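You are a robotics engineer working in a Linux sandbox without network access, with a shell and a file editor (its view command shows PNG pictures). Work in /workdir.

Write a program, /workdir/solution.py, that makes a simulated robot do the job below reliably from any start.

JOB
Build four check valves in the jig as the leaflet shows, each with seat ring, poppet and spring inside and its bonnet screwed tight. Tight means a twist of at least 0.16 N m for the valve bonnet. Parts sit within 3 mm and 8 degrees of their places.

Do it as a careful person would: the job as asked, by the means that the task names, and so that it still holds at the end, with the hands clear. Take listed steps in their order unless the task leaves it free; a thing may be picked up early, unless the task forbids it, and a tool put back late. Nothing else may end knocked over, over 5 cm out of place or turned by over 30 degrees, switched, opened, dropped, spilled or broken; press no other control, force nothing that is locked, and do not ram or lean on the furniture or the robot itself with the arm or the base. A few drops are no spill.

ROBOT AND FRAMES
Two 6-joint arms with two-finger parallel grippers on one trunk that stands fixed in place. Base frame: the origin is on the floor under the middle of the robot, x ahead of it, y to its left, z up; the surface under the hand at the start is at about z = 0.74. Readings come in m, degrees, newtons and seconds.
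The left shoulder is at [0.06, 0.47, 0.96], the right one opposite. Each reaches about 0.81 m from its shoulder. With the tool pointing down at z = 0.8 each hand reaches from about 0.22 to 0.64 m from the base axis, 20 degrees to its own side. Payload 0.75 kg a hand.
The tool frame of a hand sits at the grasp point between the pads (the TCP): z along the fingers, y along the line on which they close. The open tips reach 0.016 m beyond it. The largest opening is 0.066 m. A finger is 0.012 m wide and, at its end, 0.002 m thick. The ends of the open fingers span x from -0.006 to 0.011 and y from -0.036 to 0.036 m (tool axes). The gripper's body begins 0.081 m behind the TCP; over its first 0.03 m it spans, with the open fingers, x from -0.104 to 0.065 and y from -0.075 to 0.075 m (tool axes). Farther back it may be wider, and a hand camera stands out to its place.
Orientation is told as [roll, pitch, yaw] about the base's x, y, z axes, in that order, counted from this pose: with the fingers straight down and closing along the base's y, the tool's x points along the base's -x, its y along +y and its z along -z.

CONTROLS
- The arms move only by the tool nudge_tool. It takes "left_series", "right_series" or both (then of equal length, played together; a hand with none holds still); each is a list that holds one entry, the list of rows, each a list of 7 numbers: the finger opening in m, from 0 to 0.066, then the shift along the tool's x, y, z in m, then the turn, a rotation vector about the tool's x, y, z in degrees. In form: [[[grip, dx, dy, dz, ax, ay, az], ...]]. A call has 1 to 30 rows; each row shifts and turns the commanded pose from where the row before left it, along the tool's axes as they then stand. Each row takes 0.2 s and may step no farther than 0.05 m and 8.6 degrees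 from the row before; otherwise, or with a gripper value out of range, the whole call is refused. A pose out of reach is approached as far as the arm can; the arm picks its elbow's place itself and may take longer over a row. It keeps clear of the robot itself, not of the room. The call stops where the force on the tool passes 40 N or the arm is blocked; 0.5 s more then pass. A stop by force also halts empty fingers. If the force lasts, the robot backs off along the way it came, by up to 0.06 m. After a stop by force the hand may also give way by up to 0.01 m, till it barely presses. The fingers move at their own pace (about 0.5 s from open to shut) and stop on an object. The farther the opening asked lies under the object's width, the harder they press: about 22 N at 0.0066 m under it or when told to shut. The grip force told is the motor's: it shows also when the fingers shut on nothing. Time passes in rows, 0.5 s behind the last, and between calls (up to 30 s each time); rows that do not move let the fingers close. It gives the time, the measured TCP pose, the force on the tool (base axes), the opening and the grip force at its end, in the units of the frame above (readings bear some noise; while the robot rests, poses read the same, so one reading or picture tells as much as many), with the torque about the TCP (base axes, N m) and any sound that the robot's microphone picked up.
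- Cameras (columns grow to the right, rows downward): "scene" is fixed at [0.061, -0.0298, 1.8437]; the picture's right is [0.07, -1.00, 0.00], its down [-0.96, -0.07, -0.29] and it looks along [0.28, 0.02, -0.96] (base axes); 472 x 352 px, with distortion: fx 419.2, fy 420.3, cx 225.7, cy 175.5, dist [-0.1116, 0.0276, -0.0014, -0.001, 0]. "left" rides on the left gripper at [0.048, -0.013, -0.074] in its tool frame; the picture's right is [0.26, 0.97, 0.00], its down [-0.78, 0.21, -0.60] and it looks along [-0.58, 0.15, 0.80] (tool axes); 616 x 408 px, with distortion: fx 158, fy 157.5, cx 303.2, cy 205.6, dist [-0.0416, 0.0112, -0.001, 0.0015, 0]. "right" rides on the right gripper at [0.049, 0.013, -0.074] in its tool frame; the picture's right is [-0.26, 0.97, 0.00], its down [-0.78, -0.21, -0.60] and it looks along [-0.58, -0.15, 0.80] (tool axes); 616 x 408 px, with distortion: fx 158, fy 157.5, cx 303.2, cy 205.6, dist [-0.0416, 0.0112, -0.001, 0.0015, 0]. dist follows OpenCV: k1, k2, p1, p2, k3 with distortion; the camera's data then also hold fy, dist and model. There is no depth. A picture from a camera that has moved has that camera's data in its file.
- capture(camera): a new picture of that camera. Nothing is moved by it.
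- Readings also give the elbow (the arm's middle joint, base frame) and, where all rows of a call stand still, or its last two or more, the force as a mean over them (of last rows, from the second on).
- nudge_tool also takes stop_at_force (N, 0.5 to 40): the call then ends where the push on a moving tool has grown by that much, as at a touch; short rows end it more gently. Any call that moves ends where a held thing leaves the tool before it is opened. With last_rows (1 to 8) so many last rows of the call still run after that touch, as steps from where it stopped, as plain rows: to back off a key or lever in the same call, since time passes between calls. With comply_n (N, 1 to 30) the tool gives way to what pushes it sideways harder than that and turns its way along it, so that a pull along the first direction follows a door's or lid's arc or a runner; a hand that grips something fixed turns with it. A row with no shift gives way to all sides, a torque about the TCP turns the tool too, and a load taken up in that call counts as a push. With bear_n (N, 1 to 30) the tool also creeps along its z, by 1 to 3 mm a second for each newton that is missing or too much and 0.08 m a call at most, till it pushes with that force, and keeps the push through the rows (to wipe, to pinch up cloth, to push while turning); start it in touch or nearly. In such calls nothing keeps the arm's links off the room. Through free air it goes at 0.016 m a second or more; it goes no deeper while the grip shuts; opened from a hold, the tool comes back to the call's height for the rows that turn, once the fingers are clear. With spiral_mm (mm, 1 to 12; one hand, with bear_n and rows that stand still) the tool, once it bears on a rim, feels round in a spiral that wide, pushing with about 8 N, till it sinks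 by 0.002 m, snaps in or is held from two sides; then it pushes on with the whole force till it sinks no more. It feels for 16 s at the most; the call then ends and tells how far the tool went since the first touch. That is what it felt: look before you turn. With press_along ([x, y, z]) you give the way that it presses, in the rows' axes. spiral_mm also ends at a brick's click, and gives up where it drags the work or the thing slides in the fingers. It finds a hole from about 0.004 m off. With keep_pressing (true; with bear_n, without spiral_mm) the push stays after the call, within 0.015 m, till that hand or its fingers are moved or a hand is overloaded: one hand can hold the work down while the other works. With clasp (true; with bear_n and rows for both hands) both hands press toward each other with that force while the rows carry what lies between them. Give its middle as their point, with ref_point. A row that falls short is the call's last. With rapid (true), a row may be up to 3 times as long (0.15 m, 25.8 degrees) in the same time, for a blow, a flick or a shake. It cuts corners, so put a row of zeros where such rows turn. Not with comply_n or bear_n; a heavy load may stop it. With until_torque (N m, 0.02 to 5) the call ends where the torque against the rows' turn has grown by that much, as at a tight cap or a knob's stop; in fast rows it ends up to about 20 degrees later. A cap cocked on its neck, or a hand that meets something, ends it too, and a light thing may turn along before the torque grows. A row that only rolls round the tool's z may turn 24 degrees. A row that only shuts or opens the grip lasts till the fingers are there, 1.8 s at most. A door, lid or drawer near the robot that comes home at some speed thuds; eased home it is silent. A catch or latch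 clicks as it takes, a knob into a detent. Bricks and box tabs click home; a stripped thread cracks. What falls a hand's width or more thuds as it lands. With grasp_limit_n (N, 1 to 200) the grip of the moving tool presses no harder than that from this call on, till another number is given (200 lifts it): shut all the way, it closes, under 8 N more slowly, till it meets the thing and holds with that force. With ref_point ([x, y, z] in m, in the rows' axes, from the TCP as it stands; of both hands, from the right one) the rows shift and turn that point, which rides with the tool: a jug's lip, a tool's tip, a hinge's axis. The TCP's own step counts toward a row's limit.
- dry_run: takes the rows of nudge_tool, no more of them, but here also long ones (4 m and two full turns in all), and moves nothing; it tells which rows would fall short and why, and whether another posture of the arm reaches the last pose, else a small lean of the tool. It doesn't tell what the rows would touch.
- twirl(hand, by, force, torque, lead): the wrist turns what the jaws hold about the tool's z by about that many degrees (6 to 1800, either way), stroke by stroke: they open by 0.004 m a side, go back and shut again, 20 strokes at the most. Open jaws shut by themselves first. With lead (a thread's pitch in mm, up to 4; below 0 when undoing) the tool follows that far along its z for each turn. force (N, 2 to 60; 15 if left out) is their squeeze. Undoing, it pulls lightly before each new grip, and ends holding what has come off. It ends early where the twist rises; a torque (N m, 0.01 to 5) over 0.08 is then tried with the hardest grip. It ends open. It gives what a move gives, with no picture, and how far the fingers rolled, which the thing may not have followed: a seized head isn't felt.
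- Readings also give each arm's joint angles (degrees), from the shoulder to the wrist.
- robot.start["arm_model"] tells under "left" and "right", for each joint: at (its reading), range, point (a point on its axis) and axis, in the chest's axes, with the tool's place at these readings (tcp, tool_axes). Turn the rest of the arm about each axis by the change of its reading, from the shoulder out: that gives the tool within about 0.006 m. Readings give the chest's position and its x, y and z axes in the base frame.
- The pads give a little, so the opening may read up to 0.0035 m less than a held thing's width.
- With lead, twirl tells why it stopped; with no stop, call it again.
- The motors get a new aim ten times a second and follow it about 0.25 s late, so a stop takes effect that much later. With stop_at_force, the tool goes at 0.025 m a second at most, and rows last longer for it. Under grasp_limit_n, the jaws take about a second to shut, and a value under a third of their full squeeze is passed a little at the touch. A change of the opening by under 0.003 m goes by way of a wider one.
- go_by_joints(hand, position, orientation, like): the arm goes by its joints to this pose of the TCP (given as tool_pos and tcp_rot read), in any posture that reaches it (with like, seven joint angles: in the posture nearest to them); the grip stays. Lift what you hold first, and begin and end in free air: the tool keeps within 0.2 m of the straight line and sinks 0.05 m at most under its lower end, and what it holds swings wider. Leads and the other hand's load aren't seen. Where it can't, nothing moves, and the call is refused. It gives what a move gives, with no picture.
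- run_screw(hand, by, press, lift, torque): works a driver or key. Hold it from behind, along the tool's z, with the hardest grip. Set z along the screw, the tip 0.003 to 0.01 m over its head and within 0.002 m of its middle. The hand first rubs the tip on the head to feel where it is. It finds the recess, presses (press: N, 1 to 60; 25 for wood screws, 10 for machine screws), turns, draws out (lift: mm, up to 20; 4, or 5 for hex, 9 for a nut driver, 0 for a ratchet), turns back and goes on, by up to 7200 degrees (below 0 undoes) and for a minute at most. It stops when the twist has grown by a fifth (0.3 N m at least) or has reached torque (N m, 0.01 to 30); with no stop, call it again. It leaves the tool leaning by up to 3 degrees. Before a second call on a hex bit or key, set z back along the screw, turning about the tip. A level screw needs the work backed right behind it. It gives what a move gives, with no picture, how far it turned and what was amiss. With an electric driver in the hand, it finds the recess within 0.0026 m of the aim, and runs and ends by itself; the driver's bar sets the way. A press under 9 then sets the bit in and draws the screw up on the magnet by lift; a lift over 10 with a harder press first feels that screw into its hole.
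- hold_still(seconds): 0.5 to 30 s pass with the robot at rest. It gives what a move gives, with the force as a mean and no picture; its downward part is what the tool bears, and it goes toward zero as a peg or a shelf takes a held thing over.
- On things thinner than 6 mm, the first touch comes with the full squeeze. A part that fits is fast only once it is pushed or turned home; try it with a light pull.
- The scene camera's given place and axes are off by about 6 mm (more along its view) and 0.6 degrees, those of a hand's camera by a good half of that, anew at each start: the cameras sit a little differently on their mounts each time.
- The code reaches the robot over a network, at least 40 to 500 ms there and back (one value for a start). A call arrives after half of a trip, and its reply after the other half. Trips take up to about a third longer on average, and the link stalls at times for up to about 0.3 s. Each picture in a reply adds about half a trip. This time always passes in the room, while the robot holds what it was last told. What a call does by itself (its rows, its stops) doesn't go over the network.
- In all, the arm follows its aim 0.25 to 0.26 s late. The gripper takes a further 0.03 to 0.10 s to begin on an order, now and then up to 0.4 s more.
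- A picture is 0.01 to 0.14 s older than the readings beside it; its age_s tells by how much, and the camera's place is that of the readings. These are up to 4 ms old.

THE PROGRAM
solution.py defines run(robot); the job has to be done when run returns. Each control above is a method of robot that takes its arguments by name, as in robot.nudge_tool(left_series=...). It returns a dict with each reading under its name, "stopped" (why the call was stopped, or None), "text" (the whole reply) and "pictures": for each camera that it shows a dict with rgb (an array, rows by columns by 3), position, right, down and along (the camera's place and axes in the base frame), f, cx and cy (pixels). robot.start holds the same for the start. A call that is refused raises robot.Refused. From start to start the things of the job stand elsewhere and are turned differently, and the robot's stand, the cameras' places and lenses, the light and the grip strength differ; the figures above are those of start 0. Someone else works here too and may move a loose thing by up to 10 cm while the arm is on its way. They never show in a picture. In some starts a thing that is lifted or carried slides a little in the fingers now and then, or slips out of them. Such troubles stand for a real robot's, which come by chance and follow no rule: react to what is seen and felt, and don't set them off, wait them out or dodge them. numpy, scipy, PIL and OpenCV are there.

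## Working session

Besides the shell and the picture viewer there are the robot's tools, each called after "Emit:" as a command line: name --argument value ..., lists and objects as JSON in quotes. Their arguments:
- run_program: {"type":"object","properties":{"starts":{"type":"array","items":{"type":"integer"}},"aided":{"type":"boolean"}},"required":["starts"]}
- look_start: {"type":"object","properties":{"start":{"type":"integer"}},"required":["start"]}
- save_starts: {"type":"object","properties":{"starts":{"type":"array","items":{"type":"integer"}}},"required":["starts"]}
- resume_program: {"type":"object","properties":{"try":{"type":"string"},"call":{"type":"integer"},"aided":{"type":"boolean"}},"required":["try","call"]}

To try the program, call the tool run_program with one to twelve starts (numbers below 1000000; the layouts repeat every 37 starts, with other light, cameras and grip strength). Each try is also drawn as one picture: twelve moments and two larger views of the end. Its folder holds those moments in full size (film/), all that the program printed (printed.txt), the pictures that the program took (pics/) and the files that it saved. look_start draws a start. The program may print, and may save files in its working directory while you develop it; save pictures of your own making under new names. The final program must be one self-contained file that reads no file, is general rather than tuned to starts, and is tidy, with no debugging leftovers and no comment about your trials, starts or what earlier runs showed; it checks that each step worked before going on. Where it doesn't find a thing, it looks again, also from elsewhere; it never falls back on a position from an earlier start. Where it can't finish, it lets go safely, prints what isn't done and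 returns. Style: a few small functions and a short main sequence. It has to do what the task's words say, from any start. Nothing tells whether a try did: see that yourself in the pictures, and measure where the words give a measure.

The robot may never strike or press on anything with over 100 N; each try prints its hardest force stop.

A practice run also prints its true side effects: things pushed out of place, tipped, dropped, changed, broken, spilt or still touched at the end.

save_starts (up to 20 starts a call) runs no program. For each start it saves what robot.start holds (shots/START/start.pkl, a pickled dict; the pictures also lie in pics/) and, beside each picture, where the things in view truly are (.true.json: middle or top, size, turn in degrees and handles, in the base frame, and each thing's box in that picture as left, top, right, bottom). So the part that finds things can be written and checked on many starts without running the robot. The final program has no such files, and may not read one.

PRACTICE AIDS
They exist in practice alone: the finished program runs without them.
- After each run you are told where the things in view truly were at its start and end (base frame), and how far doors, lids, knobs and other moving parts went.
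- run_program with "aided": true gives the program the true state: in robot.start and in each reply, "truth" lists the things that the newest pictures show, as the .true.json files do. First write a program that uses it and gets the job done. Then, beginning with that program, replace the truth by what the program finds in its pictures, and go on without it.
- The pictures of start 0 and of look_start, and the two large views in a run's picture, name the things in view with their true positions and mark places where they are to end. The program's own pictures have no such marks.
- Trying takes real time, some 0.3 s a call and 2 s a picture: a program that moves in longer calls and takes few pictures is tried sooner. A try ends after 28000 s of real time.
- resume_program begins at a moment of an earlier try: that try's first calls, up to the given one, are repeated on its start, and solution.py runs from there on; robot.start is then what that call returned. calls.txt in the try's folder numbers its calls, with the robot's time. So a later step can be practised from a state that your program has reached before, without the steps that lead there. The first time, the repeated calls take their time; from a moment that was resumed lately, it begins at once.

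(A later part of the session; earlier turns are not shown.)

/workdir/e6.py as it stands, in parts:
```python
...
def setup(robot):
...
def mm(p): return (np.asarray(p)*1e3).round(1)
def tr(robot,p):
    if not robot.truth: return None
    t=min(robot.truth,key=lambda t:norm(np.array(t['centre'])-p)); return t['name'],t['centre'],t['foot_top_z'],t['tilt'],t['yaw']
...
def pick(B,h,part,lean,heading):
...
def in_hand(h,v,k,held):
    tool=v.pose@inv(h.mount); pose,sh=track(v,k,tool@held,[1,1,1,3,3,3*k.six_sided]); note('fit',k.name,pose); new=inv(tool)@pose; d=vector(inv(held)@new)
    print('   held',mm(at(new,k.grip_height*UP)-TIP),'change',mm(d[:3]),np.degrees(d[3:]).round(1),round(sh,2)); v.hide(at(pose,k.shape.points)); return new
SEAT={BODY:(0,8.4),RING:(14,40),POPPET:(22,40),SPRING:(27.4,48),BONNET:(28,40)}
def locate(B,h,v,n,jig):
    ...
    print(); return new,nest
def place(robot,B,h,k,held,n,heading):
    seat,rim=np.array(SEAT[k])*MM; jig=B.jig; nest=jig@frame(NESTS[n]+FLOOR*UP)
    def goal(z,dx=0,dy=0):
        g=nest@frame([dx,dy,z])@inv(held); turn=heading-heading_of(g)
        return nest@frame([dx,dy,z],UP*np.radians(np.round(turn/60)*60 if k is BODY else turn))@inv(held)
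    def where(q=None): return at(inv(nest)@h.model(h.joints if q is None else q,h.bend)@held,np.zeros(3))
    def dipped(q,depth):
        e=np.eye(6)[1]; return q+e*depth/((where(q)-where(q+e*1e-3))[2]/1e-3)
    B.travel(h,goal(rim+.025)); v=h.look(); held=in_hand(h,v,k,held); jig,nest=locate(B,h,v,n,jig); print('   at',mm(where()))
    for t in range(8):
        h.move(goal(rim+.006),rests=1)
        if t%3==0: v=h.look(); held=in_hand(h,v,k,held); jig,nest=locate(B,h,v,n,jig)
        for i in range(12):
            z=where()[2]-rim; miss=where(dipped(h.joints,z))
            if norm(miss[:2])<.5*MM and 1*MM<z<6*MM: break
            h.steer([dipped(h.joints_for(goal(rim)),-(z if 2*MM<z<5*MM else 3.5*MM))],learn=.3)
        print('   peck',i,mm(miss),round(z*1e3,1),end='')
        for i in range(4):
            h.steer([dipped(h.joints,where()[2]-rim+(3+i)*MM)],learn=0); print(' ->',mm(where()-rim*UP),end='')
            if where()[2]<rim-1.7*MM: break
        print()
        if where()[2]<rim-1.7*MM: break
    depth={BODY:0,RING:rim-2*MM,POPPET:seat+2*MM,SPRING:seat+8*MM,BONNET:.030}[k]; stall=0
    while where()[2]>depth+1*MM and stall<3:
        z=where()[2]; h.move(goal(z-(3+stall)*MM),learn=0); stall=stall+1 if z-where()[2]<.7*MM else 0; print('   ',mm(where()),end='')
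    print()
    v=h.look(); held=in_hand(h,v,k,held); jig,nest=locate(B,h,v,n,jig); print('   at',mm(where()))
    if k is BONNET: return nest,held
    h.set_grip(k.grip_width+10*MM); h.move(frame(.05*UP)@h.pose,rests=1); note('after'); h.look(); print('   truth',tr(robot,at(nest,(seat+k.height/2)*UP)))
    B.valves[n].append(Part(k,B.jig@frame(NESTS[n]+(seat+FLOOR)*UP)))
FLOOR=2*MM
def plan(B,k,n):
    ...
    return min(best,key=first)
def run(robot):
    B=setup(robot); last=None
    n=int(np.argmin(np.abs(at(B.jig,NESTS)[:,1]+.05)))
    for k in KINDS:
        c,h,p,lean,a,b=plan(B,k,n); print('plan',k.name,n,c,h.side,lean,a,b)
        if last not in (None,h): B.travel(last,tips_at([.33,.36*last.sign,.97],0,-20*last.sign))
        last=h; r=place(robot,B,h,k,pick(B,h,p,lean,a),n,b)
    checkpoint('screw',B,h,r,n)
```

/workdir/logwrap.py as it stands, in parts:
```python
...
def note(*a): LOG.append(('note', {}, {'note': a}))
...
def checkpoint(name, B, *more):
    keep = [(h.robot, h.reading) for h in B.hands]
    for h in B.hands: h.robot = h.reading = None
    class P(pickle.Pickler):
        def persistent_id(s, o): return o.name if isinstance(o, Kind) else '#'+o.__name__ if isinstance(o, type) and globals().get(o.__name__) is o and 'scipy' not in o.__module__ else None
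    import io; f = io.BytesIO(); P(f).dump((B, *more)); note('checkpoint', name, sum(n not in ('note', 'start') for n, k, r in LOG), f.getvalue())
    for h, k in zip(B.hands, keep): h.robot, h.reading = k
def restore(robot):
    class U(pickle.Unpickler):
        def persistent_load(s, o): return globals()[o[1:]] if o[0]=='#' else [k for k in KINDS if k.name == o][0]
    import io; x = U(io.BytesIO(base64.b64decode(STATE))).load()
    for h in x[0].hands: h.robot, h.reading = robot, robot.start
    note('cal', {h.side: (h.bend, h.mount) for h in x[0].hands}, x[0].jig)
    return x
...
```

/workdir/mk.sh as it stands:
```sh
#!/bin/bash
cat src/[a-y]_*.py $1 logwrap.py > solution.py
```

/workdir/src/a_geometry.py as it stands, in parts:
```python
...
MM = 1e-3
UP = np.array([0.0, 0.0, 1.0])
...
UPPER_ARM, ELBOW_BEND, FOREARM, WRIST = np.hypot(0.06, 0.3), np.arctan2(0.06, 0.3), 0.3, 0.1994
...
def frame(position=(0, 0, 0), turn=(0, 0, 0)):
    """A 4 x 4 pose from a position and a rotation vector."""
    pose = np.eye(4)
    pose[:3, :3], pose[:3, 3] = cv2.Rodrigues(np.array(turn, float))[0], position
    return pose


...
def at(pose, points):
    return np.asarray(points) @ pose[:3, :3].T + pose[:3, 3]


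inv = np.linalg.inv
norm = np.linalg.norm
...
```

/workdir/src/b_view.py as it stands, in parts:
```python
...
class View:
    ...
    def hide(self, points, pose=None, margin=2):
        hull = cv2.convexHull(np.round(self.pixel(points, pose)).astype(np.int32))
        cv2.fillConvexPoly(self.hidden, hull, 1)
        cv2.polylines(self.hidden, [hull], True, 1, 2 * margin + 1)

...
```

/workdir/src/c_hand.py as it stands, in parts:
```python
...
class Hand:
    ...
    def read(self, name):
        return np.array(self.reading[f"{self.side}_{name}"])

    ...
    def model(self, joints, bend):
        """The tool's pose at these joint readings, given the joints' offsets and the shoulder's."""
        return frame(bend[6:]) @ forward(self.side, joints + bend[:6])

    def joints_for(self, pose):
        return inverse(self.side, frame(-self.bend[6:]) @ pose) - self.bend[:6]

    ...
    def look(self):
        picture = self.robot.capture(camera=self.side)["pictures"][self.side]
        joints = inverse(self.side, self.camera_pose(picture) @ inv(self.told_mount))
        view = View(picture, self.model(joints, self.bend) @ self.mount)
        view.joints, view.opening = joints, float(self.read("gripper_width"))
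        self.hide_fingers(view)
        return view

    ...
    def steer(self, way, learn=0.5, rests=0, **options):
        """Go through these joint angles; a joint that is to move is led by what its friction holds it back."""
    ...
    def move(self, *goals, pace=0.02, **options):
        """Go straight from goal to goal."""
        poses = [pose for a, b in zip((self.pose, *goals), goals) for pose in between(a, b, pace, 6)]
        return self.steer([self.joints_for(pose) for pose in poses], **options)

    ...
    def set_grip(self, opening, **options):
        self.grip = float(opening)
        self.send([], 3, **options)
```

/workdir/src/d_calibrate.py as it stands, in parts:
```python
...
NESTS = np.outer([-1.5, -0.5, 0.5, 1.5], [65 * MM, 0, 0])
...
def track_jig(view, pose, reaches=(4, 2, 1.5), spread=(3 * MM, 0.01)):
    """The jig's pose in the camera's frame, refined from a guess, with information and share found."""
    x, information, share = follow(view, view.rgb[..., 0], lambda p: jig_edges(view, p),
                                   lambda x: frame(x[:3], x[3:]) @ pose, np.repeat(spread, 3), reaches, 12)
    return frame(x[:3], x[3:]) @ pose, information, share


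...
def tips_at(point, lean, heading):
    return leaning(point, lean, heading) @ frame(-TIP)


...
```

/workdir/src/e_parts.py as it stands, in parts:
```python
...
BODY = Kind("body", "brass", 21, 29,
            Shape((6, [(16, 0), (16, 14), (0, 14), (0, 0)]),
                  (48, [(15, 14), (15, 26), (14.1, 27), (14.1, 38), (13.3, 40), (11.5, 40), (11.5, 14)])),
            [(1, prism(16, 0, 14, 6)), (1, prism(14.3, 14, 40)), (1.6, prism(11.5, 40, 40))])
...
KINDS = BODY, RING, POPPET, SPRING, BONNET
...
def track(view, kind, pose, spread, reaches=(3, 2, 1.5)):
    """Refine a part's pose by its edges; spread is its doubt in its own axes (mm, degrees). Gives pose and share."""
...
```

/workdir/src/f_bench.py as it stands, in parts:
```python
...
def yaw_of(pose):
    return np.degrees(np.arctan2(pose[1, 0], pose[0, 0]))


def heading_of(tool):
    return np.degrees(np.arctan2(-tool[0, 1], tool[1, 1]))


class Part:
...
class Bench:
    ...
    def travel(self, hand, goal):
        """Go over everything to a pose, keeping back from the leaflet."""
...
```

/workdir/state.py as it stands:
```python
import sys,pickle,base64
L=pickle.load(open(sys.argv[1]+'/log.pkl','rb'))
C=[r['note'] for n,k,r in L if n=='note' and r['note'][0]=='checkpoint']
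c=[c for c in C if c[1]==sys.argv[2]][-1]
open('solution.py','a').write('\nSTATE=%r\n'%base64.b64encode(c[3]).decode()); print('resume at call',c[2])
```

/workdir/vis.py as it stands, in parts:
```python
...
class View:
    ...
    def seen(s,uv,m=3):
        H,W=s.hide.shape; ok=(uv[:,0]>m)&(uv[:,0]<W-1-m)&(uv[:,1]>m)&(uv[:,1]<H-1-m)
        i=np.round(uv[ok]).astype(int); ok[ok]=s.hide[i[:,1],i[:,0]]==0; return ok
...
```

View /workdir/v/a.png

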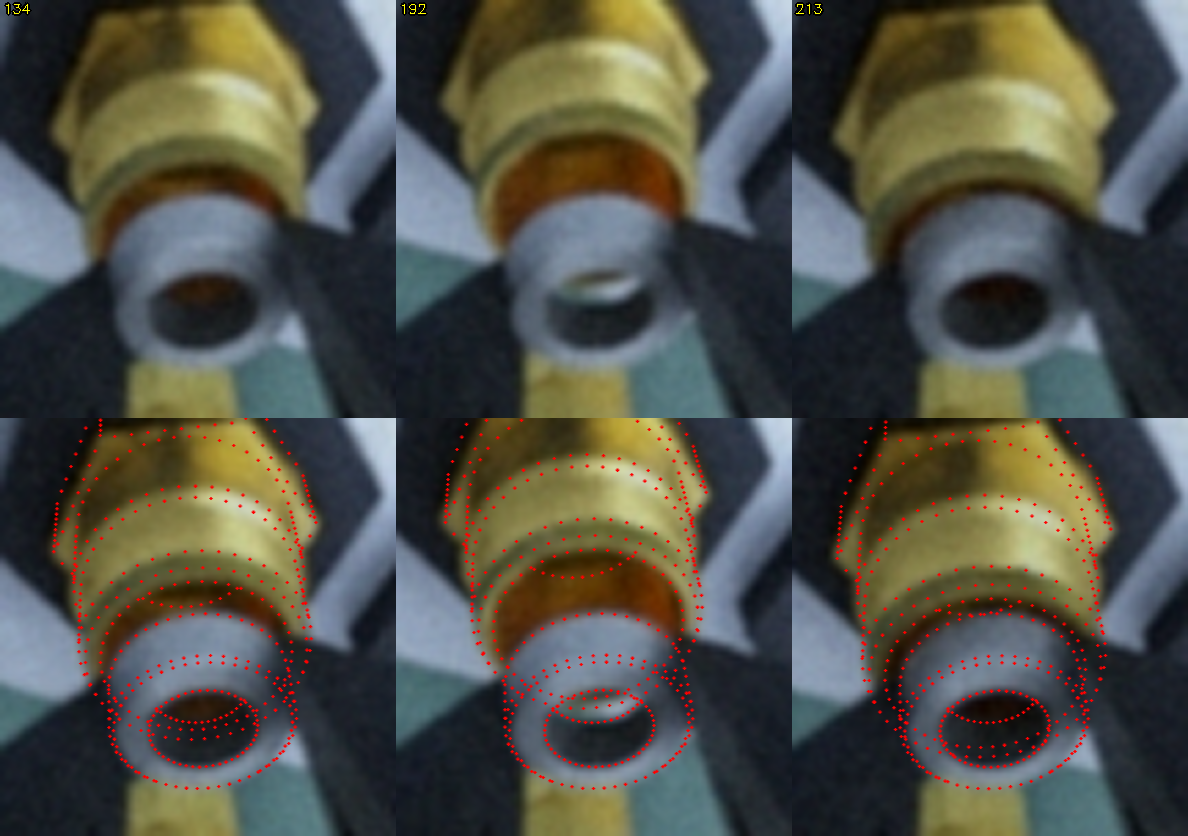

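```bash
cd /workdir && for r in runs/015_start7 runs/015_start2 runs/014_start9 runs/013_start9 runs/013_start2; do echo $r; awk '/^plan seat/{f=1} /^plan poppet/{f=0} f' $r/printed.txt | cut -c1-150 | grep -E "pick|grip|peck|truth|held|^    \[" | awk '!/held/ || !s++' | head -9; done
```

```text
runs/015_start7
 pick seat ring right 10 60 like 1.01 [305.4 -52.7 742. ] [ 0.7 -1.   0. ]
   grip 0.0192 32.9
   held [-1.  -0.1 -1.3] change [ 0.2 -0.   0. ] [ 0.4 -0.3  0. ] 0.85
   peck 11 [ 0.3 -1.1 40. ] 7.0 -> [-3.5 -3.9  0. ] -> [-3.5 -4.   0. ] -> [-3.5 -4.   0. ] -> [-3.4 -4.1 -0. ]
   peck 7 [-0.3 -0.1 40. ] 2.3 -> [-0.5 -0.  -2. ]
   truth ('seat ring', [0.474, -0.042, 0.77], [0.766, 0.774], 0, 86.0)
runs/015_start2
 pick seat ring right 10 15 like 1.05 [ 650.8 -333.8  742. ] [0.5 1.4 0. ]
   grip 0.0192 33.1
   held [ 1.1 -0.2  0.9] change [ 0.3 -0.1  0. ] [-0.4 -0.1  0. ] 0.69
   peck 3 [-0.2  0.4 40. ] 2.7 -> [ 0.6 -0.7  1. ] -> [-0.6  0.4 -4. ]
   truth ('seat ring', [0.475, -0.04, 0.756], [0.752, 0.76], 0, -138.0)
runs/014_start9
runs/013_start9
runs/013_start2
```

```bash
cd /workdir && python - <<'E'
s=open('e6.py').read()
i=s.index('def place('); j=s.index('FLOOR=2*MM')
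new='''
import builtins
def place(robot,B,h,k,held,n,heading,trials):
    seat,rim=np.array(SEAT[k])*MM; jig=B.jig; nest=jig@frame(NESTS[n]+FLOOR*UP); rng=np.random.default_rng(1)
    P=builtins.print; hd=np.radians(heading); out=np.array([np.cos(hd),np.sin(hd),0]); side=np.cross(UP,out); AX=np.array([out,side,UP])
    def goal(z,dx=0,tilt=0):
        g=nest@inv(held); turn=heading-heading_of(g)
        g=nest@frame(turn=UP*np.radians(np.round(turn/60)*60 if k is BODY else turn))
        g[:3,:3]=frame(turn=-side*np.radians(tilt))[:3,:3]@g[:3,:3]
        return frame(z*UP+dx*out+err@AX)@g@inv(held)
    def where(q=None): return AX@(at(h.model(h.joints if q is None else q,h.bend)@held,np.zeros(3))-nest[:3,3])-rim*UP
    def dipped(q,depth):
        e=np.eye(6)[1]; return q+e*depth/((where(q)-where(q+e*1e-3))[2]/1e-3)
    def swung(q,shift):
        pose=h.model(q,h.bend); wrist=frame(at(pose,-WRIST*UP)); arm=at(pose@held,np.zeros(3))-wrist[:3,3]
        return h.joints_for(wrist@frame(turn=np.cross(UP,shift)/arm[2])@inv(wrist)@pose)
    err=np.zeros(3)
    B.travel(h,goal(rim+.025)); v=h.look(); held=in_hand(h,v,k,held); jig,nest=locate(B,h,v,n,jig)
    for t,(tilt,off,dev) in enumerate(trials):
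        err=np.zeros(3); h.move(goal(rim+.007,0,tilt),rests=1)
        if t%3==0: v=h.look(); held=in_hand(h,v,k,held); jig,nest=locate(B,h,v,n,jig)
        a=rng.uniform(0,7); err=dev*MM*np.array([np.cos(a),np.sin(a),0])*(rng.uniform()**.5 if not tilt else 1); up=k.radius*abs(np.radians(tilt)); off*=MM
        for i in range(12):
            z=where()[2]; miss=where(dipped(h.joints,z))-err-[off,0,0]
            if norm(miss[:2])<(.7 if tilt else 1)*MM and 1*MM<z-up<6*MM: break
            h.steer([dipped(h.joints_for(goal(rim,off,tilt)),-(z if 2*MM<z-up<5*MM else 3.5*MM+up))],learn=.3)
        P('T',k.name,tilt,'err',mm(err[:2]),i,mm(miss[:2]),end=''); W=[]
        for i in range(2):
            q=dipped(h.joints,where()[2]+(3+i+up*1e3*.5)*MM); h.steer([q],learn=0); W.append(where())
            if where()[2]<-1.7*MM: break
        P(' dip',mm(where()),end='')
        if tilt:
            q=dipped(h.joints,where()[2]+(5+up*1e3*.5)*MM)
            h.steer([swung(q,-out*off*f) for f in np.linspace(0,2,7)],learn=0); P(' swing',mm(where()),end=''); W.append(where())
            if k is BODY:
                h.move(goal(rim+where()[2]-2*MM,0,0),learn=0,pace=.002); P(' up',mm(where()),end='')
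                for i in range(2): h.steer([dipped(h.joints,where()[2]+rim+3*MM)],learn=0)
                P(' down',mm(where()),end=''); W.append(where())
        else:
            h.steer([dipped(h.joints,where()[2]+6*MM)],learn=0); P(' more',mm(where()),end=''); W.append(where())
        P(); note('trial',k.name,tilt,off,err,W)
        if t<len(trials)-1: h.move(frame((7*MM-where()[2])*UP)@h.pose,learn=0)
    v=h.look(); held=in_hand(h,v,k,held)
    h.set_grip(k.grip_width+10*MM); h.move(frame(.05*UP)@h.pose,rests=1); note('after'); h.look(); P('T   truth',tr(robot,at(nest,(seat+k.height/2)*UP)))
    B.valves[n].append(Part(k,B.jig@frame(NESTS[n]+(seat+FLOOR)*UP)))
'''
s=s[:i]+new+s[j:]
s=s[:s.index('def run(robot):')]+'''def run(robot):
    B=setup(robot); last=None; checkpoint('setup',B)
    n=int(np.argmin(np.abs(at(B.jig,NESTS)[:,1]+.05)))
    for k in KINDS[:2]:
        c,h,p,lean,a,b=plan(B,k,n); print('plan',k.name,n,c,h.side,lean,a,b)
        if last not in (None,h): B.travel(last,tips_at([.33,.36*last.sign,.97],0,-20*last.sign))
        last=h; held=pick(B,h,p,lean,a); checkpoint(k.name,B,h,held,n,b)
        place(robot,B,h,k,held,n,b,[(0,0,1.2)]*12+[(8,1.5,1.2)]*8+[(8,1.5,0)] if k is BODY else [(0,0,1.2)]*20+[(10,1.5,1)]*6+[(-8,-1.5,1)]*6)
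    print('\\n'*1500)
'''
open('e9.py','w').write(s)
E
./mk.sh e9.py
```

```text
(no output)
```

Emit:
run_program --starts '[7,9]' --aided true

```text
start 7: the program ran to its end; ended at 578 s after 564 calls; force stops 35, the hardest at 58 N; side effects: none; picture: runs/019_start7/film.png
truly, at the start (base frame, m): valve body middle [0.308, 0.137, 0.76], turned -82.0 degrees; valve body middle [0.348, 0.276, 0.764], turned -72.0 degrees; valve body middle [0.518, 0.291, 0.764], turned 94.0 degrees; valve body middle [0.411, 0.135, 0.76], turned 95.0 degrees; seat ring middle [0.298, -0.055, 0.744], turned 114.0 degrees; seat ring middle [0.313, -0.213, 0.748], turned -133.0 degrees; seat ring middle [0.404, -0.127, 0.744], turned -82.0 degrees; seat ring middle [0.386, -0.394, 0.744], turned -132.0 degrees; poppet middle [0.401, -0.014, 0.753], turned 38.0 degrees; poppet middle [0.35, -0.28, 0.757], turned 154.0 degrees; poppet middle [0.516, -0.294, 0.757], turned 75.0 degrees; poppet middle [0.603, -0.328, 0.753], turned -140.0 degrees; valve spring middle [0.274, 0.009, 0.75], turned 44.0 degrees; valve spring middle [0.344, -0.327, 0.754], turned 78.0 degrees; valve spring middle [0.289, -0.127, 0.75], turned -177.0 degrees; valve spring middle [0.358, -0.089, 0.75], turned -144.0 degrees
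truly, at the end (base frame, m): valve body middle [0.466, -0.036, 0.775], turned -117.0 degrees; valve body middle [0.348, 0.276, 0.764], turned -72.0 degrees; valve body middle [0.518, 0.291, 0.764], turned 94.0 degrees; valve body middle [0.411, 0.135, 0.76], turned 95.0 degrees; seat ring middle [0.433, -0.066, 0.756], turned 100.0 degrees; seat ring middle [0.313, -0.213, 0.748], turned -133.0 degrees; seat ring middle [0.404, -0.127, 0.744], turned -82.0 degrees; poppet middle [0.401, -0.014, 0.753], turned 38.0 degrees; poppet middle [0.35, -0.28, 0.757], turned 154.0 degrees; poppet middle [0.516, -0.294, 0.757], turned 75.0 degrees; poppet middle [0.603, -0.328, 0.753], turned -140.0 degrees; valve spring middle [0.274, 0.009, 0.75], turned 44.0 degrees; valve spring middle [0.344, -0.327, 0.754], turned 78.0 degrees; valve spring middle [0.289, -0.127, 0.75], turned -177.0 degrees; valve spring middle [0.358, -0.089, 0.75], turned -144.0 degrees; valve bonnet middle [0.383, 0.07, 0.763], turned 3.0 degrees
 measured one []
   ! 684 nudge_tool stopped in row 1 (right hand): the force on the tool passed its limit at 45 N (the readings are from after the stop); the commanded pose is now the measured one []
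   ! 686 nudge_tool stopped in row 1 (right hand): the force on the tool passed its limit at 50 N (the readings are from after the stop); the commanded pose is now the measured one []
   ! 687 nudge_tool stopped in row 1 (right hand): the force on the tool passed its limit at 48 N (the readings are from after the stop); the commanded pose is now the measured one []
   ! 688 nudge_tool stopped in row 1 (right hand): the force on the tool passed its limit at 43 N (the readings are from after the stop); the commanded pose is now the measured one []
T seat ring -8 err [ 0.7 -0.7] 11 [-23.9   5.7] dip [-36.   12.7 -29.6] swing [-35.3  16.9 -25.3]
   held [ 1.1 -0.5 -0.2] change [ 0.1 -0.1 -0. ] [ 0.4 -0.2  0. ] 0.31
T   truth ('valve body', [0.466, -0.036, 0.775], [0.744, 0.805], 65, -117.0)

start 9: the program ran to its end; ended at 456 s after 463 calls; force stops 0; side effects: none; picture: runs/019_start9/film.png
truly, at the start (base frame, m): valve body middle [0.351, 0.424, 0.76], turned -104.0 degrees; valve body middle [0.387, -0.016, 0.76], turned -120.0 degrees; valve body middle [0.338, 0.148, 0.76], turned -106.0 degrees; valve body middle [0.613, -0.017, 0.76], turned 2.0 degrees; seat ring middle [0.382, 0.089, 0.744], turned 91.0 degrees; seat ring middle [0.317, -0.075, 0.744], turned -55.0 degrees; seat ring middle [0.474, -0.37, 0.744], turned 44.0 degrees; seat ring middle [0.425, -0.076, 0.744], turned 151.0 degrees; poppet middle [0.333, 0.023, 0.753], turned 178.0 degrees; poppet middle [0.302, -0.207, 0.753], turned -58.0 degrees; poppet middle [0.41, -0.216, 0.757], turned -118.0 degrees; poppet middle [0.375, -0.079, 0.753], turned -177.0 degrees; valve spring middle [0.583, -0.33, 0.75], turned 156.0 degrees; valve spring middle [0.333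, -0.021, 0.75], turned -34.0 degrees; valve spring middle [0.545, -0.169, 0.754], turned 96.0 degrees; valve spring middle [0.462, -0.229, 0.754], turned 88.0 degrees
truly, at the end (base frame, m): valve body middle [0.351, 0.424, 0.76], turned -104.0 degrees; valve body middle [0.338, 0.148, 0.76], turned -106.0 degrees; valve body middle [0.613, -0.017, 0.76], turned 2.0 degrees; seat ring middle [0.382, 0.089, 0.744], turned 91.0 degrees; seat ring middle [0.528, -0.053, 0.756], turned -69.0 degrees; seat ring middle [0.474, -0.37, 0.744], turned 44.0 degrees; seat ring middle [0.425, -0.076, 0.744], turned 151.0 degrees; poppet middle [0.302, -0.207, 0.753], turned -58.0 degrees; poppet middle [0.41, -0.216, 0.757], turned -118.0 degrees; valve spring middle [0.583, -0.33, 0.75], turned 156.0 degrees; valve spring middle [0.545, -0.169, 0.754], turned 96.0 degrees; valve spring middle [0.462, -0.229, 0.754], turned 88.0 degrees; valve bonnet middle [0.378, 0.242, 0.767], turned -138.0 degrees; valve bonnet middle [0.449, 0.105, 0.763], turned 162.0 degrees; valve bonnet middle [0.461, 0.32, 0.767], turned 166.0 degrees; valve bonnet middle [0.6, 0.165, 0.763], turned 57.0 degrees
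.4 -1.3 -4.1] swing [-3.8 -1.  -9.4]
T seat ring -8 err [-0.9 -0.4] 3 [0.2 0.1] dip [-4.2 -0.6 -6.2] swing [-0.  -0.7 -4.2]
   held [-0.7 -0.5 -1.6] change [ 0.  -0.1 -0. ] [ 0.4 -0.1  0. ] 0.74
   jig [-0.8 -0.3 -0.5] [-0.1 -0.1  0. ] 0.82 body [-0.1  0.2 -0.1] 0.23
T seat ring -8 err [ 0.5 -0.8] 1 [0.2 0.3] dip [-2.1 -0.6 -4.2] swing [ 1.8 -1.3 -6.7]
T seat ring -8 err [0.5 0.9] 11 [-0.3 -0. ] dip [-0.8  1.3 -2.4] swing [  0.9   1.8 -10.8]
T seat ring -8 err [ 0.9 -0.5] 2 [-0.4 -0.2] dip [-2.4 -0.3 -4.8] swing [ -1.1   0.4 -13.6]
   held [-0.7 -0.5 -1.6] change [-0.  0.  0.] [ 0.  -0.1  0. ] 0.74
   jig [-0.1 -0.2 -0.2] [-0.1 -0.1  0. ] 0.81 body [-0.1 -0.  -0. ] 0.27
T seat ring -8 err [ 0.1 -1. ] 2 [0.  0.4] dip [-4.1 -0.9 -5.7] swing [ -2.3  -0.8 -10.2]
T seat ring -8 err [ 0.7 -0.7] 1 [-0.3 -0.3] dip [-2.1 -0.8 -2.7] swing [-0.5 -0.8 -9.6]
   held [-0.7 -0.4 -1.6] change [-0. -0. -0.] [-0.5  0.1  0. ] 0.69
T   truth ('seat ring', [0.528, -0.053, 0.756], [0.752, 0.76], 0, -69.0)
```

```bash
cd /workdir && for s in 9 7; do grep -E "^plan|^T body|^T  " runs/019_start$s/printed.txt | cut -c1-170; done; grep -E "held" runs/019_start9/printed.txt | head -12
```

```text
plan body 0 4.303778985685158 right 15 60 40
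T body 0 err [-1.1 -0.5] 9 [0.6 0.2] dip [-0.7  0.4 -2.1] more [-1.7  0.3 -4.3]
T body 0 err [0.6 1. ] 2 [0.4 0.3] dip [-0.2  1.9 -5.5] more [ 1.9  2.3 -2.7]
T body 0 err [-0.4  0.6] 3 [0.6 0.5] dip [-3.2  0.9 -4.4] more [-3.6  0.7 -6.6]
T body 0 err [ 0.7 -0.4] 1 [-0.5  0.7] dip [ 0.2  0.4 -2.2] more [-1.1  0.6 -5.3]
T body 0 err [-0.2 -0.1] 1 [0.2 0.5] dip [-1.9  0.1 -4.9] more [-3.2 -0.3 -8.8]
T body 0 err [ 0.5 -0.7] 3 [-0.3 -0.2] dip [-0.9 -1.3 -3.6] more [-3.1 -0.9 -7.7]
T body 0 err [-0.7  0.8] 1 [0.3 0. ] dip [-2.4  0.9 -4.9] more [-3.   1.  -7.3]
T body 0 err [-0.4  0.7] 1 [-0.7 -0.2] dip [-3.7  0.5 -4.9] more [-4.1  1.1 -5.7]
T body 0 err [0.5 0.6] 1 [-0.3  0.5] dip [-1.8  0.8 -4.1] more [-3.1  0.7 -6.8]
T body 0 err [0.1 0.6] 1 [0.1 0.9] dip [-2.1  1.1 -4.4] more [-2.4  0.5 -4.8]
T body 0 err [ 0.3 -0.5] 2 [-0.1 -0.5] dip [-0.8 -1.1 -2.7] more [-0.9 -1.7 -3.6]
T body 0 err [-1.2 -0.3] 4 [0.5 0.4] dip [-2.1  0.1 -3.1] more [-4.3 -0.2 -8.3]
T body 8 err [1.1 0.5] 4 [-0.3  0. ] dip [ 1.3  0.4 -3.3] swing [-4.3  0.5 -9.7] up [ -0.    0.3 -13. ] down [  0.1   0.1 -11.3]
T body 8 err [ 0.4 -1.1] 1 [0.2 0.6] dip [ 0.9 -0.7 -4.8] swing [ -4.1  -0.2 -10.1] up [ -0.8  -0.9 -13.6] down [ -0.3  -1.5 -12.1]
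T body 8 err [-1.  -0.7] 1 [-0.  -0.3] dip [-1.1 -1.3 -6.3] swing [-3.4 -1.  -6.9] up [-1.2 -0.4 -9.3] down [ -1.1  -0.6 -12.9]
T body 8 err [-0.4  1.1] 1 [ 0.4 -0.3] dip [ 0.9  1.3 -3.2] swing [-3.2  1.5 -9.4] up [ -1.8   0.9 -12.5] down [ -1.7  -0.7 -12.5]
T body 8 err [0.5 1.1] 1 [-0.3  0.4] dip [ 1.3  1.6 -3.1] swing [ -5.5   1.3 -11.3] up [ -0.2   1.9 -14. ] down [  3.6   0.6 -13. ]
T body 8 err [1.  0.6] 1 [ 0.1 -0.1] dip [ 1.8  0.6 -3.3] swing [-3.   1.  -9.2] up [ -0.3   1.1 -12.9] down [  0.1   0.  -11.6]
T body 8 err [-1.1 -0.5] 1 [0.4 0.4] dip [ 0.4 -0.3 -2. ] swing [ -5.4   0.5 -10.5] up [ -2.4   0.2 -13.5] down [ -1.9   0.4 -10.3]
T body 8 err [0.8 0.9] 2 [-0.6  0.3] dip [ 1.3  1.  -2.4] swing [ -5.1   0.8 -10.3] up [  0.7   1.2 -13. ] down [  1.5   0.8 -11.4]
T body 8 err [-0. -0.] 4 [ 0.5 -0.2] dip [ 0.6  0.1 -2.2] swing [-4.7  0.4 -9.3] up [ -0.6   1.7 -11.8] down [ -1.4   1.6 -12.3]
T   truth ('valve body', [0.613, -0.017, 0.76], [0.74, 0.78], 0, 2.0)
plan seat ring 0 4.767568332739183 right 15 55 40
T   truth ('seat ring', [0.528, -0.053, 0.756], [0.752, 0.76], 0, -69.0)
plan body 1 5.33347225170639 right 25 75 55
T body 0 err [-1.1 -0.5] 1 [0.6 0.2] dip [-1.7  0.5 -1.8] more [-1.7  0.5 -3.2]
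T body 0 err [0.6 1. ] 1 [-0.2 -0. ] dip [1.7 1.1 1.4] more [1.9 1.  1.4]
T body 0 err [-0.4  0.6] 1 [0.4 0.5] dip [0.2 0.2 0.4] more [0.2 0.1 0.3]
T body 0 err [ 0.7 -0.4] 1 [-0.6 -0.1] dip [-0.3 -0.   0.3] more [-0.3 -0.1  0.1]
T body 0 err [-0.2 -0.1] 2 [-0.5 -0.7] dip [-0.3 -0.9  0.3] more [-0.3 -0.9  0.3]
T body 0 err [ 0.5 -0.7] 1 [ 0.  -0.4] dip [ 2.3 -1.6  1.8] more [ 2.7 -1.6  1.9]
T body 0 err [-0.7  0.8] 3 [ 0.  -0.9] dip [-0.2  0.2  0.4] more [-0.1  0.1  0.3]
T body 0 err [-0.4  0.7] 1 [ 0.9 -0.2] dip [1.6 0.5 2.1] more [1.8 0.3 1.7]
T body 0 err [0.5 0.6] 3 [-0.4 -0.3] dip [0.6 0.1 0.8] more [-1.5  0.1 -4.3]
T body 0 err [0.1 0.6] 2 [0.2 0.5] dip [1.1 0.8 0.7] more [0.7 0.3 0.2]
T body 0 err [ 0.3 -0.5] 1 [0.5 0.6] dip [ 0.6 -0.1  0.7] more [ 0.6 -0.1  0.7]
T body 0 err [-1.2 -0.3] 1 [-0.   0.1] dip [-1.4  0.1 -0.3] more [-1.6  0.2 -1.2]
T body 8 err [1.1 0.5] 3 [-0.2 -0.3] dip [ 1.1  0.  -0.7] swing [-0.7  0.3 -4.2] up [-0.3  0.1 -6.2] down [-1.1  0.3 -7.8]
T body 8 err [ 0.4 -1.1] 1 [-0.2  0.3] dip [ 2.1 -0.2 -0. ] swing [-1.5 -0.3 -2.1] up [ 0.9 -0.4  0.1] down [ 1.  -0.6  0.2]
T body 8 err [-1.  -0.7] 2 [-0.2  0.1] dip [-1.  -0.6 -1.6] swing [-2.7 -0.4 -3.1] up [-3.5 -0.4 -1.7] down [-3.6 -0.4 -1.6]
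T body 8 err [-0.4  1.1] 2 [-0.4  0.5] dip [-0.2 -1.  -1.6] swing [-1.2 -1.3 -2.2] up [-0.7 -1.  -0.7] down [-0.5 -1.1 -0.6]
T body 8 err [0.5 1.1] 1 [0.3 0. ] dip [ 2.1 -1.1 -1.1] swing [-0.2 -1.  -2.1] up [ 1.5 -0.9  0. ] down [ 1.7 -1.   0. ]
T body 8 err [1.  0.6] 2 [-0.5 -0.4] dip [ 1.5 -0.9 -1. ] swing [-1.9 -1.3 -2.3] up [ 0.8 -1.1 -0.1] down [ 1.  -1.2  0.1]
T body 8 err [-1.1 -0.5] 4 [0.5 0.1] dip [ 0.1 -1.2 -2. ] swing [-1.6 -1.3 -2.3] up [ 0.5 -1.1 -0.2] down [ 0.8 -1.2 -0.1]
T body 8 err [0.8 0.9] 1 [0.2 0.5] dip [3.7 0.6 2. ] swing [ 0.5 -1.2 -1.6] up [ 1.7 -0.8  0.1] down [ 2.1 -0.9  0.3]
T body 8 err [-0. -0.] 1 [-0.3  0.4] dip [ 1.6 -1.2 -1.2] swing [-0.  -1.2 -1.9] up [ 0.  -1.4 -0.5] down [ 0.1 -1.6 -0.4]
T   truth ('valve body', [0.473, -0.044, 0.777], [0.75, 0.805], 25, -94.0)
plan seat ring 1 4.281702721978536 right 10 60 45
T   truth ('valve body', [0.466, -0.036, 0.775], [0.744, 0.805], 65, -117.0)
   held [ 0.3 -0.2  0.9] change [-0.1 -0.1 -0.1] [ 0. -0.  0.] 0.74
   ! 83 nudge_tool stopped in row 9 (right hand): the held thing left the tool; the commanded pose is now the measured one ['heard: thud']
   held [ 0.4 -0.2  0.9] change [ 0.1 -0.1 -0. ] [-0.2 -0.4 -0.3] 0.21
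   held [0.7 0.2 1.1] change [-0.4  0.5 -0.2] [ 0.3  0.2 -0.6] 0.27
   held [ 0.7 -0.1  1.1] change [-0.  -0.4 -0. ] [-0.5  0.  -0.3] 0.28
   held [ 0.9 -0.4  1.1] change [-0.1 -0.6 -0.1] [-0.8 -0.3  0.6] 0.23
   held [ 1.2 -0.6  1.2] change [-0.2 -0.4 -0.2] [-0.6 -0.2 -0.4] 0.19
   held [ 1.7 -0.6  1.3] change [-1.2 -0.2 -0.1] [-0.6  1.9  0.3] 0.26
   held [ 1.4 -0.4  1.2] change [0.3 0.2 0.2] [-0.  -0.  -0.3] 0.25
   held [ 1.2 -0.5  1.1] change [0.1 0.2 0.1] [ 0.6  0.2 -0.2] 0.27
   held [ 1.3 -0.6  1.2] change [ 0.1 -0.1 -0.1] [ 0.1 -0.6  0.3] 0.26
   held [-1.1 -0.4 -1. ] change [ 0.5 -0.   0.4] [-0.7  0.3  0. ] 0.88
```

View /workdir/runs/019_start9/film.png

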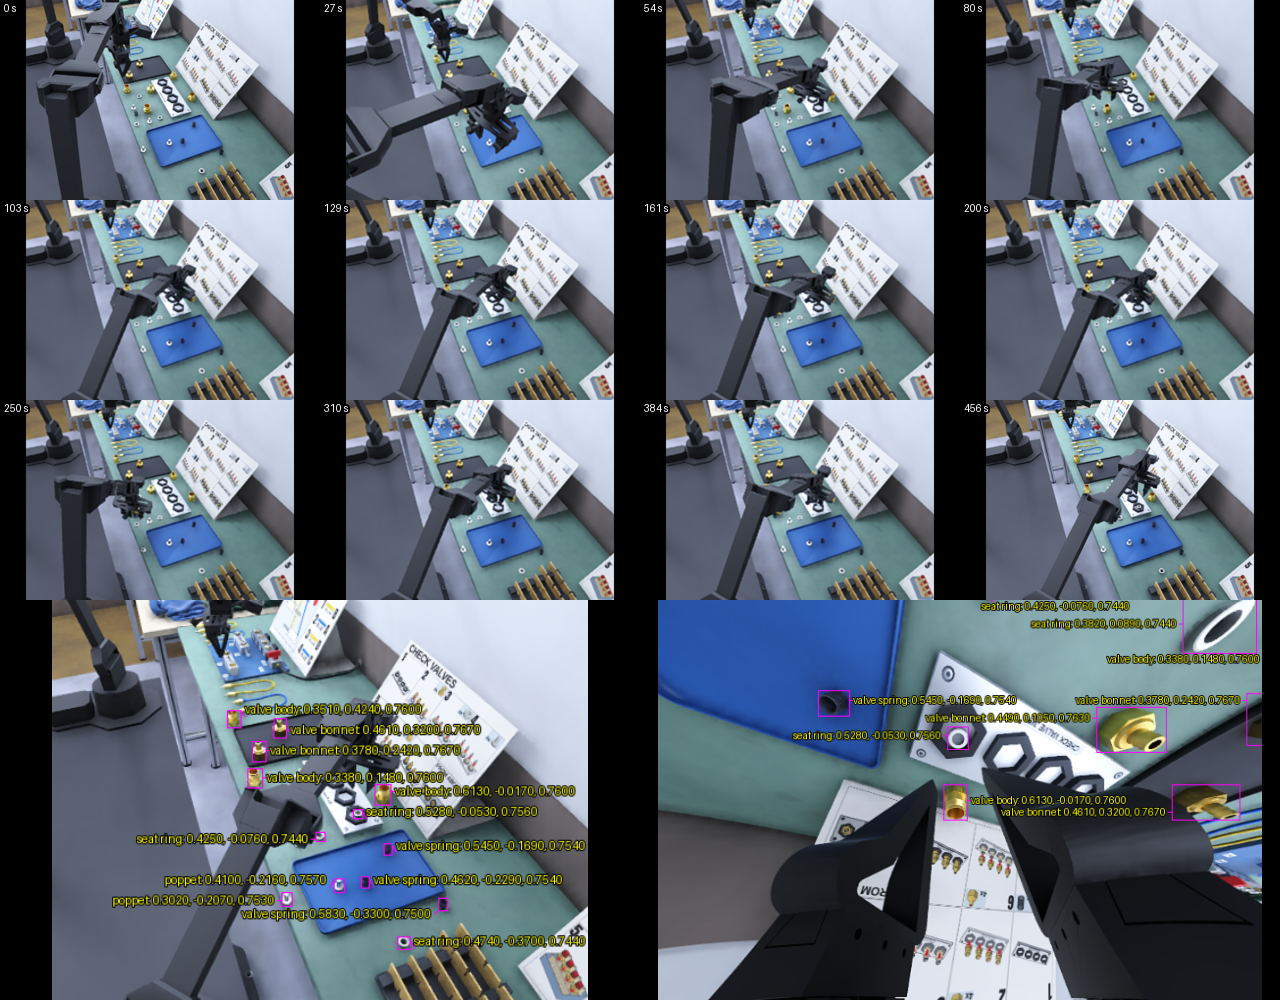

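```bash
cd /workdir && grep -E "held|jig" runs/019_start7/printed.txt | head -19 | cut -c1-120; python - <<'E'
from devlib import *
L=pickle.load(open('runs/019_start9/log.pkl','rb'))
for i in range(76,86):
    n,k,r=L[i]
    if n=='nudge_tool': print(i,r['time_s'],r['right_tool_pos'],r['right_gripper_width'],r['right_grasp_force'],len(k['right_series'][0]),r['stopped'])
    if n=='capture': print(i,[(t['centre'],t['tilt']) for t in r['truth'] if 'body' in t['name']])
print(L[82][2].keys())
E
```

```text
jig [ 0.4819 -0.0013  0.749   0.      0.      1.589 ] 14
   held [-0.9 -0.  -1.2] change [0.8 0.5 0.3] [ 0.5 -0.7 -0.4] 0.75
   held [-0.9 -0.  -1.1] change [ 0.   0.  -0.1] [ 0.   0.1 -0.3] 0.74
   jig [-0.9 -0.6  0.9] [-0.1  0.1 -0. ] 0.87 
   held [-0.9 -0.1 -1. ] change [ 0.  -0.  -0.1] [-0.1  0.1 -0.2] 0.74
   jig [ 0.1 -0.   0.3] [-0.   0.1 -0.1] 0.85 
   held [-1.  -0.  -0.9] change [0.8 0.5 0. ] [ 1.2 -1.9 -0.2] 0.76
   jig [-0.1  0.4 -0.2] [-0.1 -0.   0. ] 0.84 
   held [-1.1 -0.1 -0.9] change [ 0.2  0.1 -0.1] [ 0.2 -0.3 -0.2] 0.77
   jig [-0.  -0.2 -0.6] [-0.  -0.1  0. ] 0.81 
   held [-1.1 -0.1 -1. ] change [0.1 0.2 0.1] [ 0.6 -0.4 -0.2] 0.76
   jig [-0.  -0.3  0.8] [ 0. -0. -0.] 0.83 
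   held [-1.1 -0.1 -1. ] change [0.6 0.3 0. ] [ 0.8 -1.5 -0.4] 0.77
   jig [-0.1 -0.  -0.1] [ 0.4  0.4 -0.3] 0.9 
   held [-0.9 -0.4 -0.8] change [ 0.4 -0.4 -0.3] [ 0.  -0.8  0. ] 0.38
   jig [-0.1  0.  -0.2] [0.1 0.1 0. ] 0.84 
   held [-0.7 -0.5 -0.5] change [ 0.2  0.1 -0.3] [ 0.5 -0.8  0.2] 0.41
   jig [0.  0.2 0. ] [-0.1 -0.1  0. ] 0.87 
   held [-0.6 -0.3 -0.4] change [-0.1  0.1 -0.2] [ 0.3 -0.3  0.1] 0.35
77 86.1 [0.3899, -0.0212, 0.7773] 0.0294 32.6 3 None
78 87.3 [0.3895, -0.0223, 0.8139] 0.0294 32.5 3 None
79 [([0.388, -0.018, 0.796], 1), ([0.338, 0.148, 0.76], 0), ([0.613, -0.017, 0.76], 0)]
82 89.8 [0.4809, -0.0478, 0.8721] 0.0 25.9 13 stopped in row 9 (right hand): the held thing left the tool; the commanded pose is now the measured one
83 [([0.351, 0.424, 0.76], 0), ([0.338, -0.009, 0.756], 93), ([0.338, 0.148, 0.76], 0), ([0.613, -0.017, 0.76], 0)]
dict_keys(['stopped', 'text', 'time_s', 'left_tool_pos', 'left_tcp_rot', 'left_force', 'left_moment', 'left_gripper_width', 'left_grasp_force', 'left_joint angles', 'left_elbow', 'right_tool_pos', 'right_tcp_rot', 'right_force', 'right_moment', 'right_gripper_width', 'right_grasp_force', 'right_joint angles', 'right_elbow', "right joints allow a turn about the tool's z of", 'chest position', 'chest axes', 'heard', 'stopped in row 9 (right hand)', 'truth', 'pictures'])
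```

```bash
cd /workdir && python - <<'E'
s=open('e9.py').read()
i=s.index("    for t,(tilt,off,dev) in enumerate(trials):"); j=s.index("FLOOR=2*MM")
s=s[:i]+'''    for t,e in enumerate(trials):
        err=np.r_[e,0]*MM; h.move(goal(rim+.006),rests=1)
        if t==0: v=h.look(); held=in_hand(h,v,k,held); jig,nest=locate(B,h,v,n,jig)
        for i in range(12):
            z=where()[2]; miss=where(dipped(h.joints,z))-err
            if norm(miss[:2])<.6*MM and 3*MM<z<7*MM: break
            h.steer([dipped(h.joints_for(goal(rim)),-(z if 3*MM<z<6*MM else 4.5*MM))],learn=.3)
        P('T',e,mm(miss[:2]+err[:2]),mm(where()[2]),end=''); stall=0; q0=h.joints
        for i in range(8):
            z=where()[2]; h.steer([dipped(h.joints,(2+stall)*MM)],learn=0); P(mm(where()),end=''); stall=stall+1 if z-where()[2]<.4*MM else 0
            if where()[2]<-3*MM or stall==2: break
        v=h.look(); tool=v.pose@inv(h.mount); pose,sh=track(v,k,tool@held,[1,1,1,3,3,3]); note('fit',k.name,pose); v.hide(at(pose,k.shape.points)); seen,_,s2=track_jig(v,inv(v.pose)@jig,(3,2,1.5)); note('jig',v.pose@seen)
        N=v.pose@seen@frame(NESTS[n]+FLOOR*UP); rel=inv(N)@pose
        P(' vis',mm(AX@(pose[:3,3]-N[:3,3])-rim*UP),np.degrees(AX@(pose[:3,2]-N[:3,2]))[:2].round(1),round((yaw_of(rel)+30)%60-30,1),round(sh,2),round(s2,2)); held=inv(tool)@pose
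        h.steer([dipped(h.joints,where()[2]-6*MM)],learn=0)
'''+s[j:]
s=s[:s.index('def run(robot):')]+'''def run(robot):
    B,h,held,n,b=restore(robot)
    place(robot,B,h,BODY,held,n,b,[(5,0),(3,0),(2,0),(1,0),(0,0),(-1,0),(-2,0),(-3,0),(-5,0),(-1,4),(-1,2),(-1,1),(-1,-1),(-1,-2),(-1,-4)])
    print('\\n'*1500)
'''
open('e10.py','w').write(s)
E
./mk.sh e10.py; python state.py runs/019_start7 body
```

```text
resume at call 61
```

Emit:
resume_program --try "019_start7" --call 61 --aided true

```text
start 7: the program ran to its end; ended at 242 s after 180 calls; force stops 0; side effects: cv body is still touched; picture: runs/020_start7/film.png
truly, at the start (base frame, m): valve body middle [0.308, 0.137, 0.76], turned -82.0 degrees; valve body middle [0.348, 0.276, 0.764], turned -72.0 degrees; valve body middle [0.518, 0.291, 0.764], turned 94.0 degrees; valve body middle [0.411, 0.135, 0.76], turned 95.0 degrees; seat ring middle [0.298, -0.055, 0.744], turned 114.0 degrees; seat ring middle [0.313, -0.213, 0.748], turned -133.0 degrees; seat ring middle [0.404, -0.127, 0.744], turned -82.0 degrees; seat ring middle [0.386, -0.394, 0.744], turned -132.0 degrees; poppet middle [0.401, -0.014, 0.753], turned 38.0 degrees; poppet middle [0.35, -0.28, 0.757], turned 154.0 degrees; poppet middle [0.516, -0.294, 0.757], turned 75.0 degrees; poppet middle [0.603, -0.328, 0.753], turned -140.0 degrees; valve spring middle [0.274, 0.009, 0.75], turned 44.0 degrees; valve spring middle [0.344, -0.327, 0.754], turned 78.0 degrees; valve spring middle [0.289, -0.127, 0.75], turned -177.0 degrees; valve spring middle [0.358, -0.089, 0.75], turned -144.0 degrees
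truly, at the end (base frame, m): valve body middle [0.479, -0.042, 0.785], turned -90.0 degrees; valve body middle [0.348, 0.276, 0.764], turned -72.0 degrees; valve body middle [0.518, 0.291, 0.764], turned 94.0 degrees; valve body middle [0.411, 0.135, 0.76], turned 95.0 degrees; seat ring middle [0.298, -0.055, 0.744], turned 114.0 degrees; seat ring middle [0.313, -0.213, 0.748], turned -133.0 degrees; seat ring middle [0.404, -0.127, 0.744], turned -82.0 degrees; poppet middle [0.401, -0.014, 0.753], turned 38.0 degrees; poppet middle [0.35, -0.28, 0.757], turned 154.0 degrees; poppet middle [0.516, -0.294, 0.757], turned 75.0 degrees; valve spring middle [0.274, 0.009, 0.75], turned 44.0 degrees; valve spring middle [0.344, -0.327, 0.754], turned 78.0 degrees; valve spring middle [0.289, -0.127, 0.75], turned -177.0 degrees; valve spring middle [0.358, -0.089, 0.75], turned -144.0 degrees; valve bonnet middle [0.383, 0.07, 0.763], turned 3.0 degrees; valve bonnet middle [0.307, 0.067, 0.763], turned 35.0 degrees
.3][-1.5 -0.1 -3.1] vis [-1.7 -0.2 -3.4] [-0.4  0.4] 0.1 0.62 0.77
T (-5, 0) [-4.9 -0.6] 4.3[-4.3 -1.   1.9][-4.3 -0.9  1.9][-4.3 -0.9  1.9] vis [-4.4 -1.1  1.1] [-0.   0.4] -0.2 0.77 0.77
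T (-1, 4) [-1.1  4.4] 4.6[2.3 4.  4.6][1.2 3.8 1.9][1.4 3.7 1.9][1.6 3.7 1.8] vis [1.2 3.6 1.2] [-0.6  0.1] 0.0 0.71 0.8
T (-1, 2) [-1.1  2.3] 4.7[-0.1  1.6  2.4][0.7 1.4 2.1][0.3 1.3 0.8][0.4 1.1 0.8][0.4 0.8 0.6] vis [-0.1  0.6  0.2] [-0.2  0.2] -0.2 0.74 0.83
T (-1, 1) [-0.7  1.1] 6.7[1.3 0.7 6.2][1.2 0.9 5.8][0.6 0.9 4.1][0.7 0.7 4. ][1.  0.6 3.8] vis [0.8 0.5 3.5] [-0.6  0.2] 0.0 0.73 0.79
T (-1, -1) [-1.2 -0.5] 3.4[-1.4  0.1  0.3][-1.2 -0.1 -0.8][-1.4 -0.1 -1.7][-1.9  0.  -3.5] vis [-2.3 -0.  -4.1] [0.5 0. ] 0.2 0.64 0.79
T (-1, -2) [-1.  -1.6] 6.3[ 1.7 -1.5  4.9][-0.2 -0.9  1.7][-0.2 -0.9  0.9][-0.2 -0.9  0.4][-0.  -1.   0.4][ 0.  -0.9  0.4] vis [-0.7 -1.  -0. ] [-0.1  0.3] -0.1 0.7 0.8
T (-1, -4) [-0.5 -3.7] 4.1[ 1.6 -4.   5.2][ 1.7 -3.9  5.1] vis [ 1.3 -4.3  4.9] [-0.7 -0.1] -0.3 0.75 0.83
```

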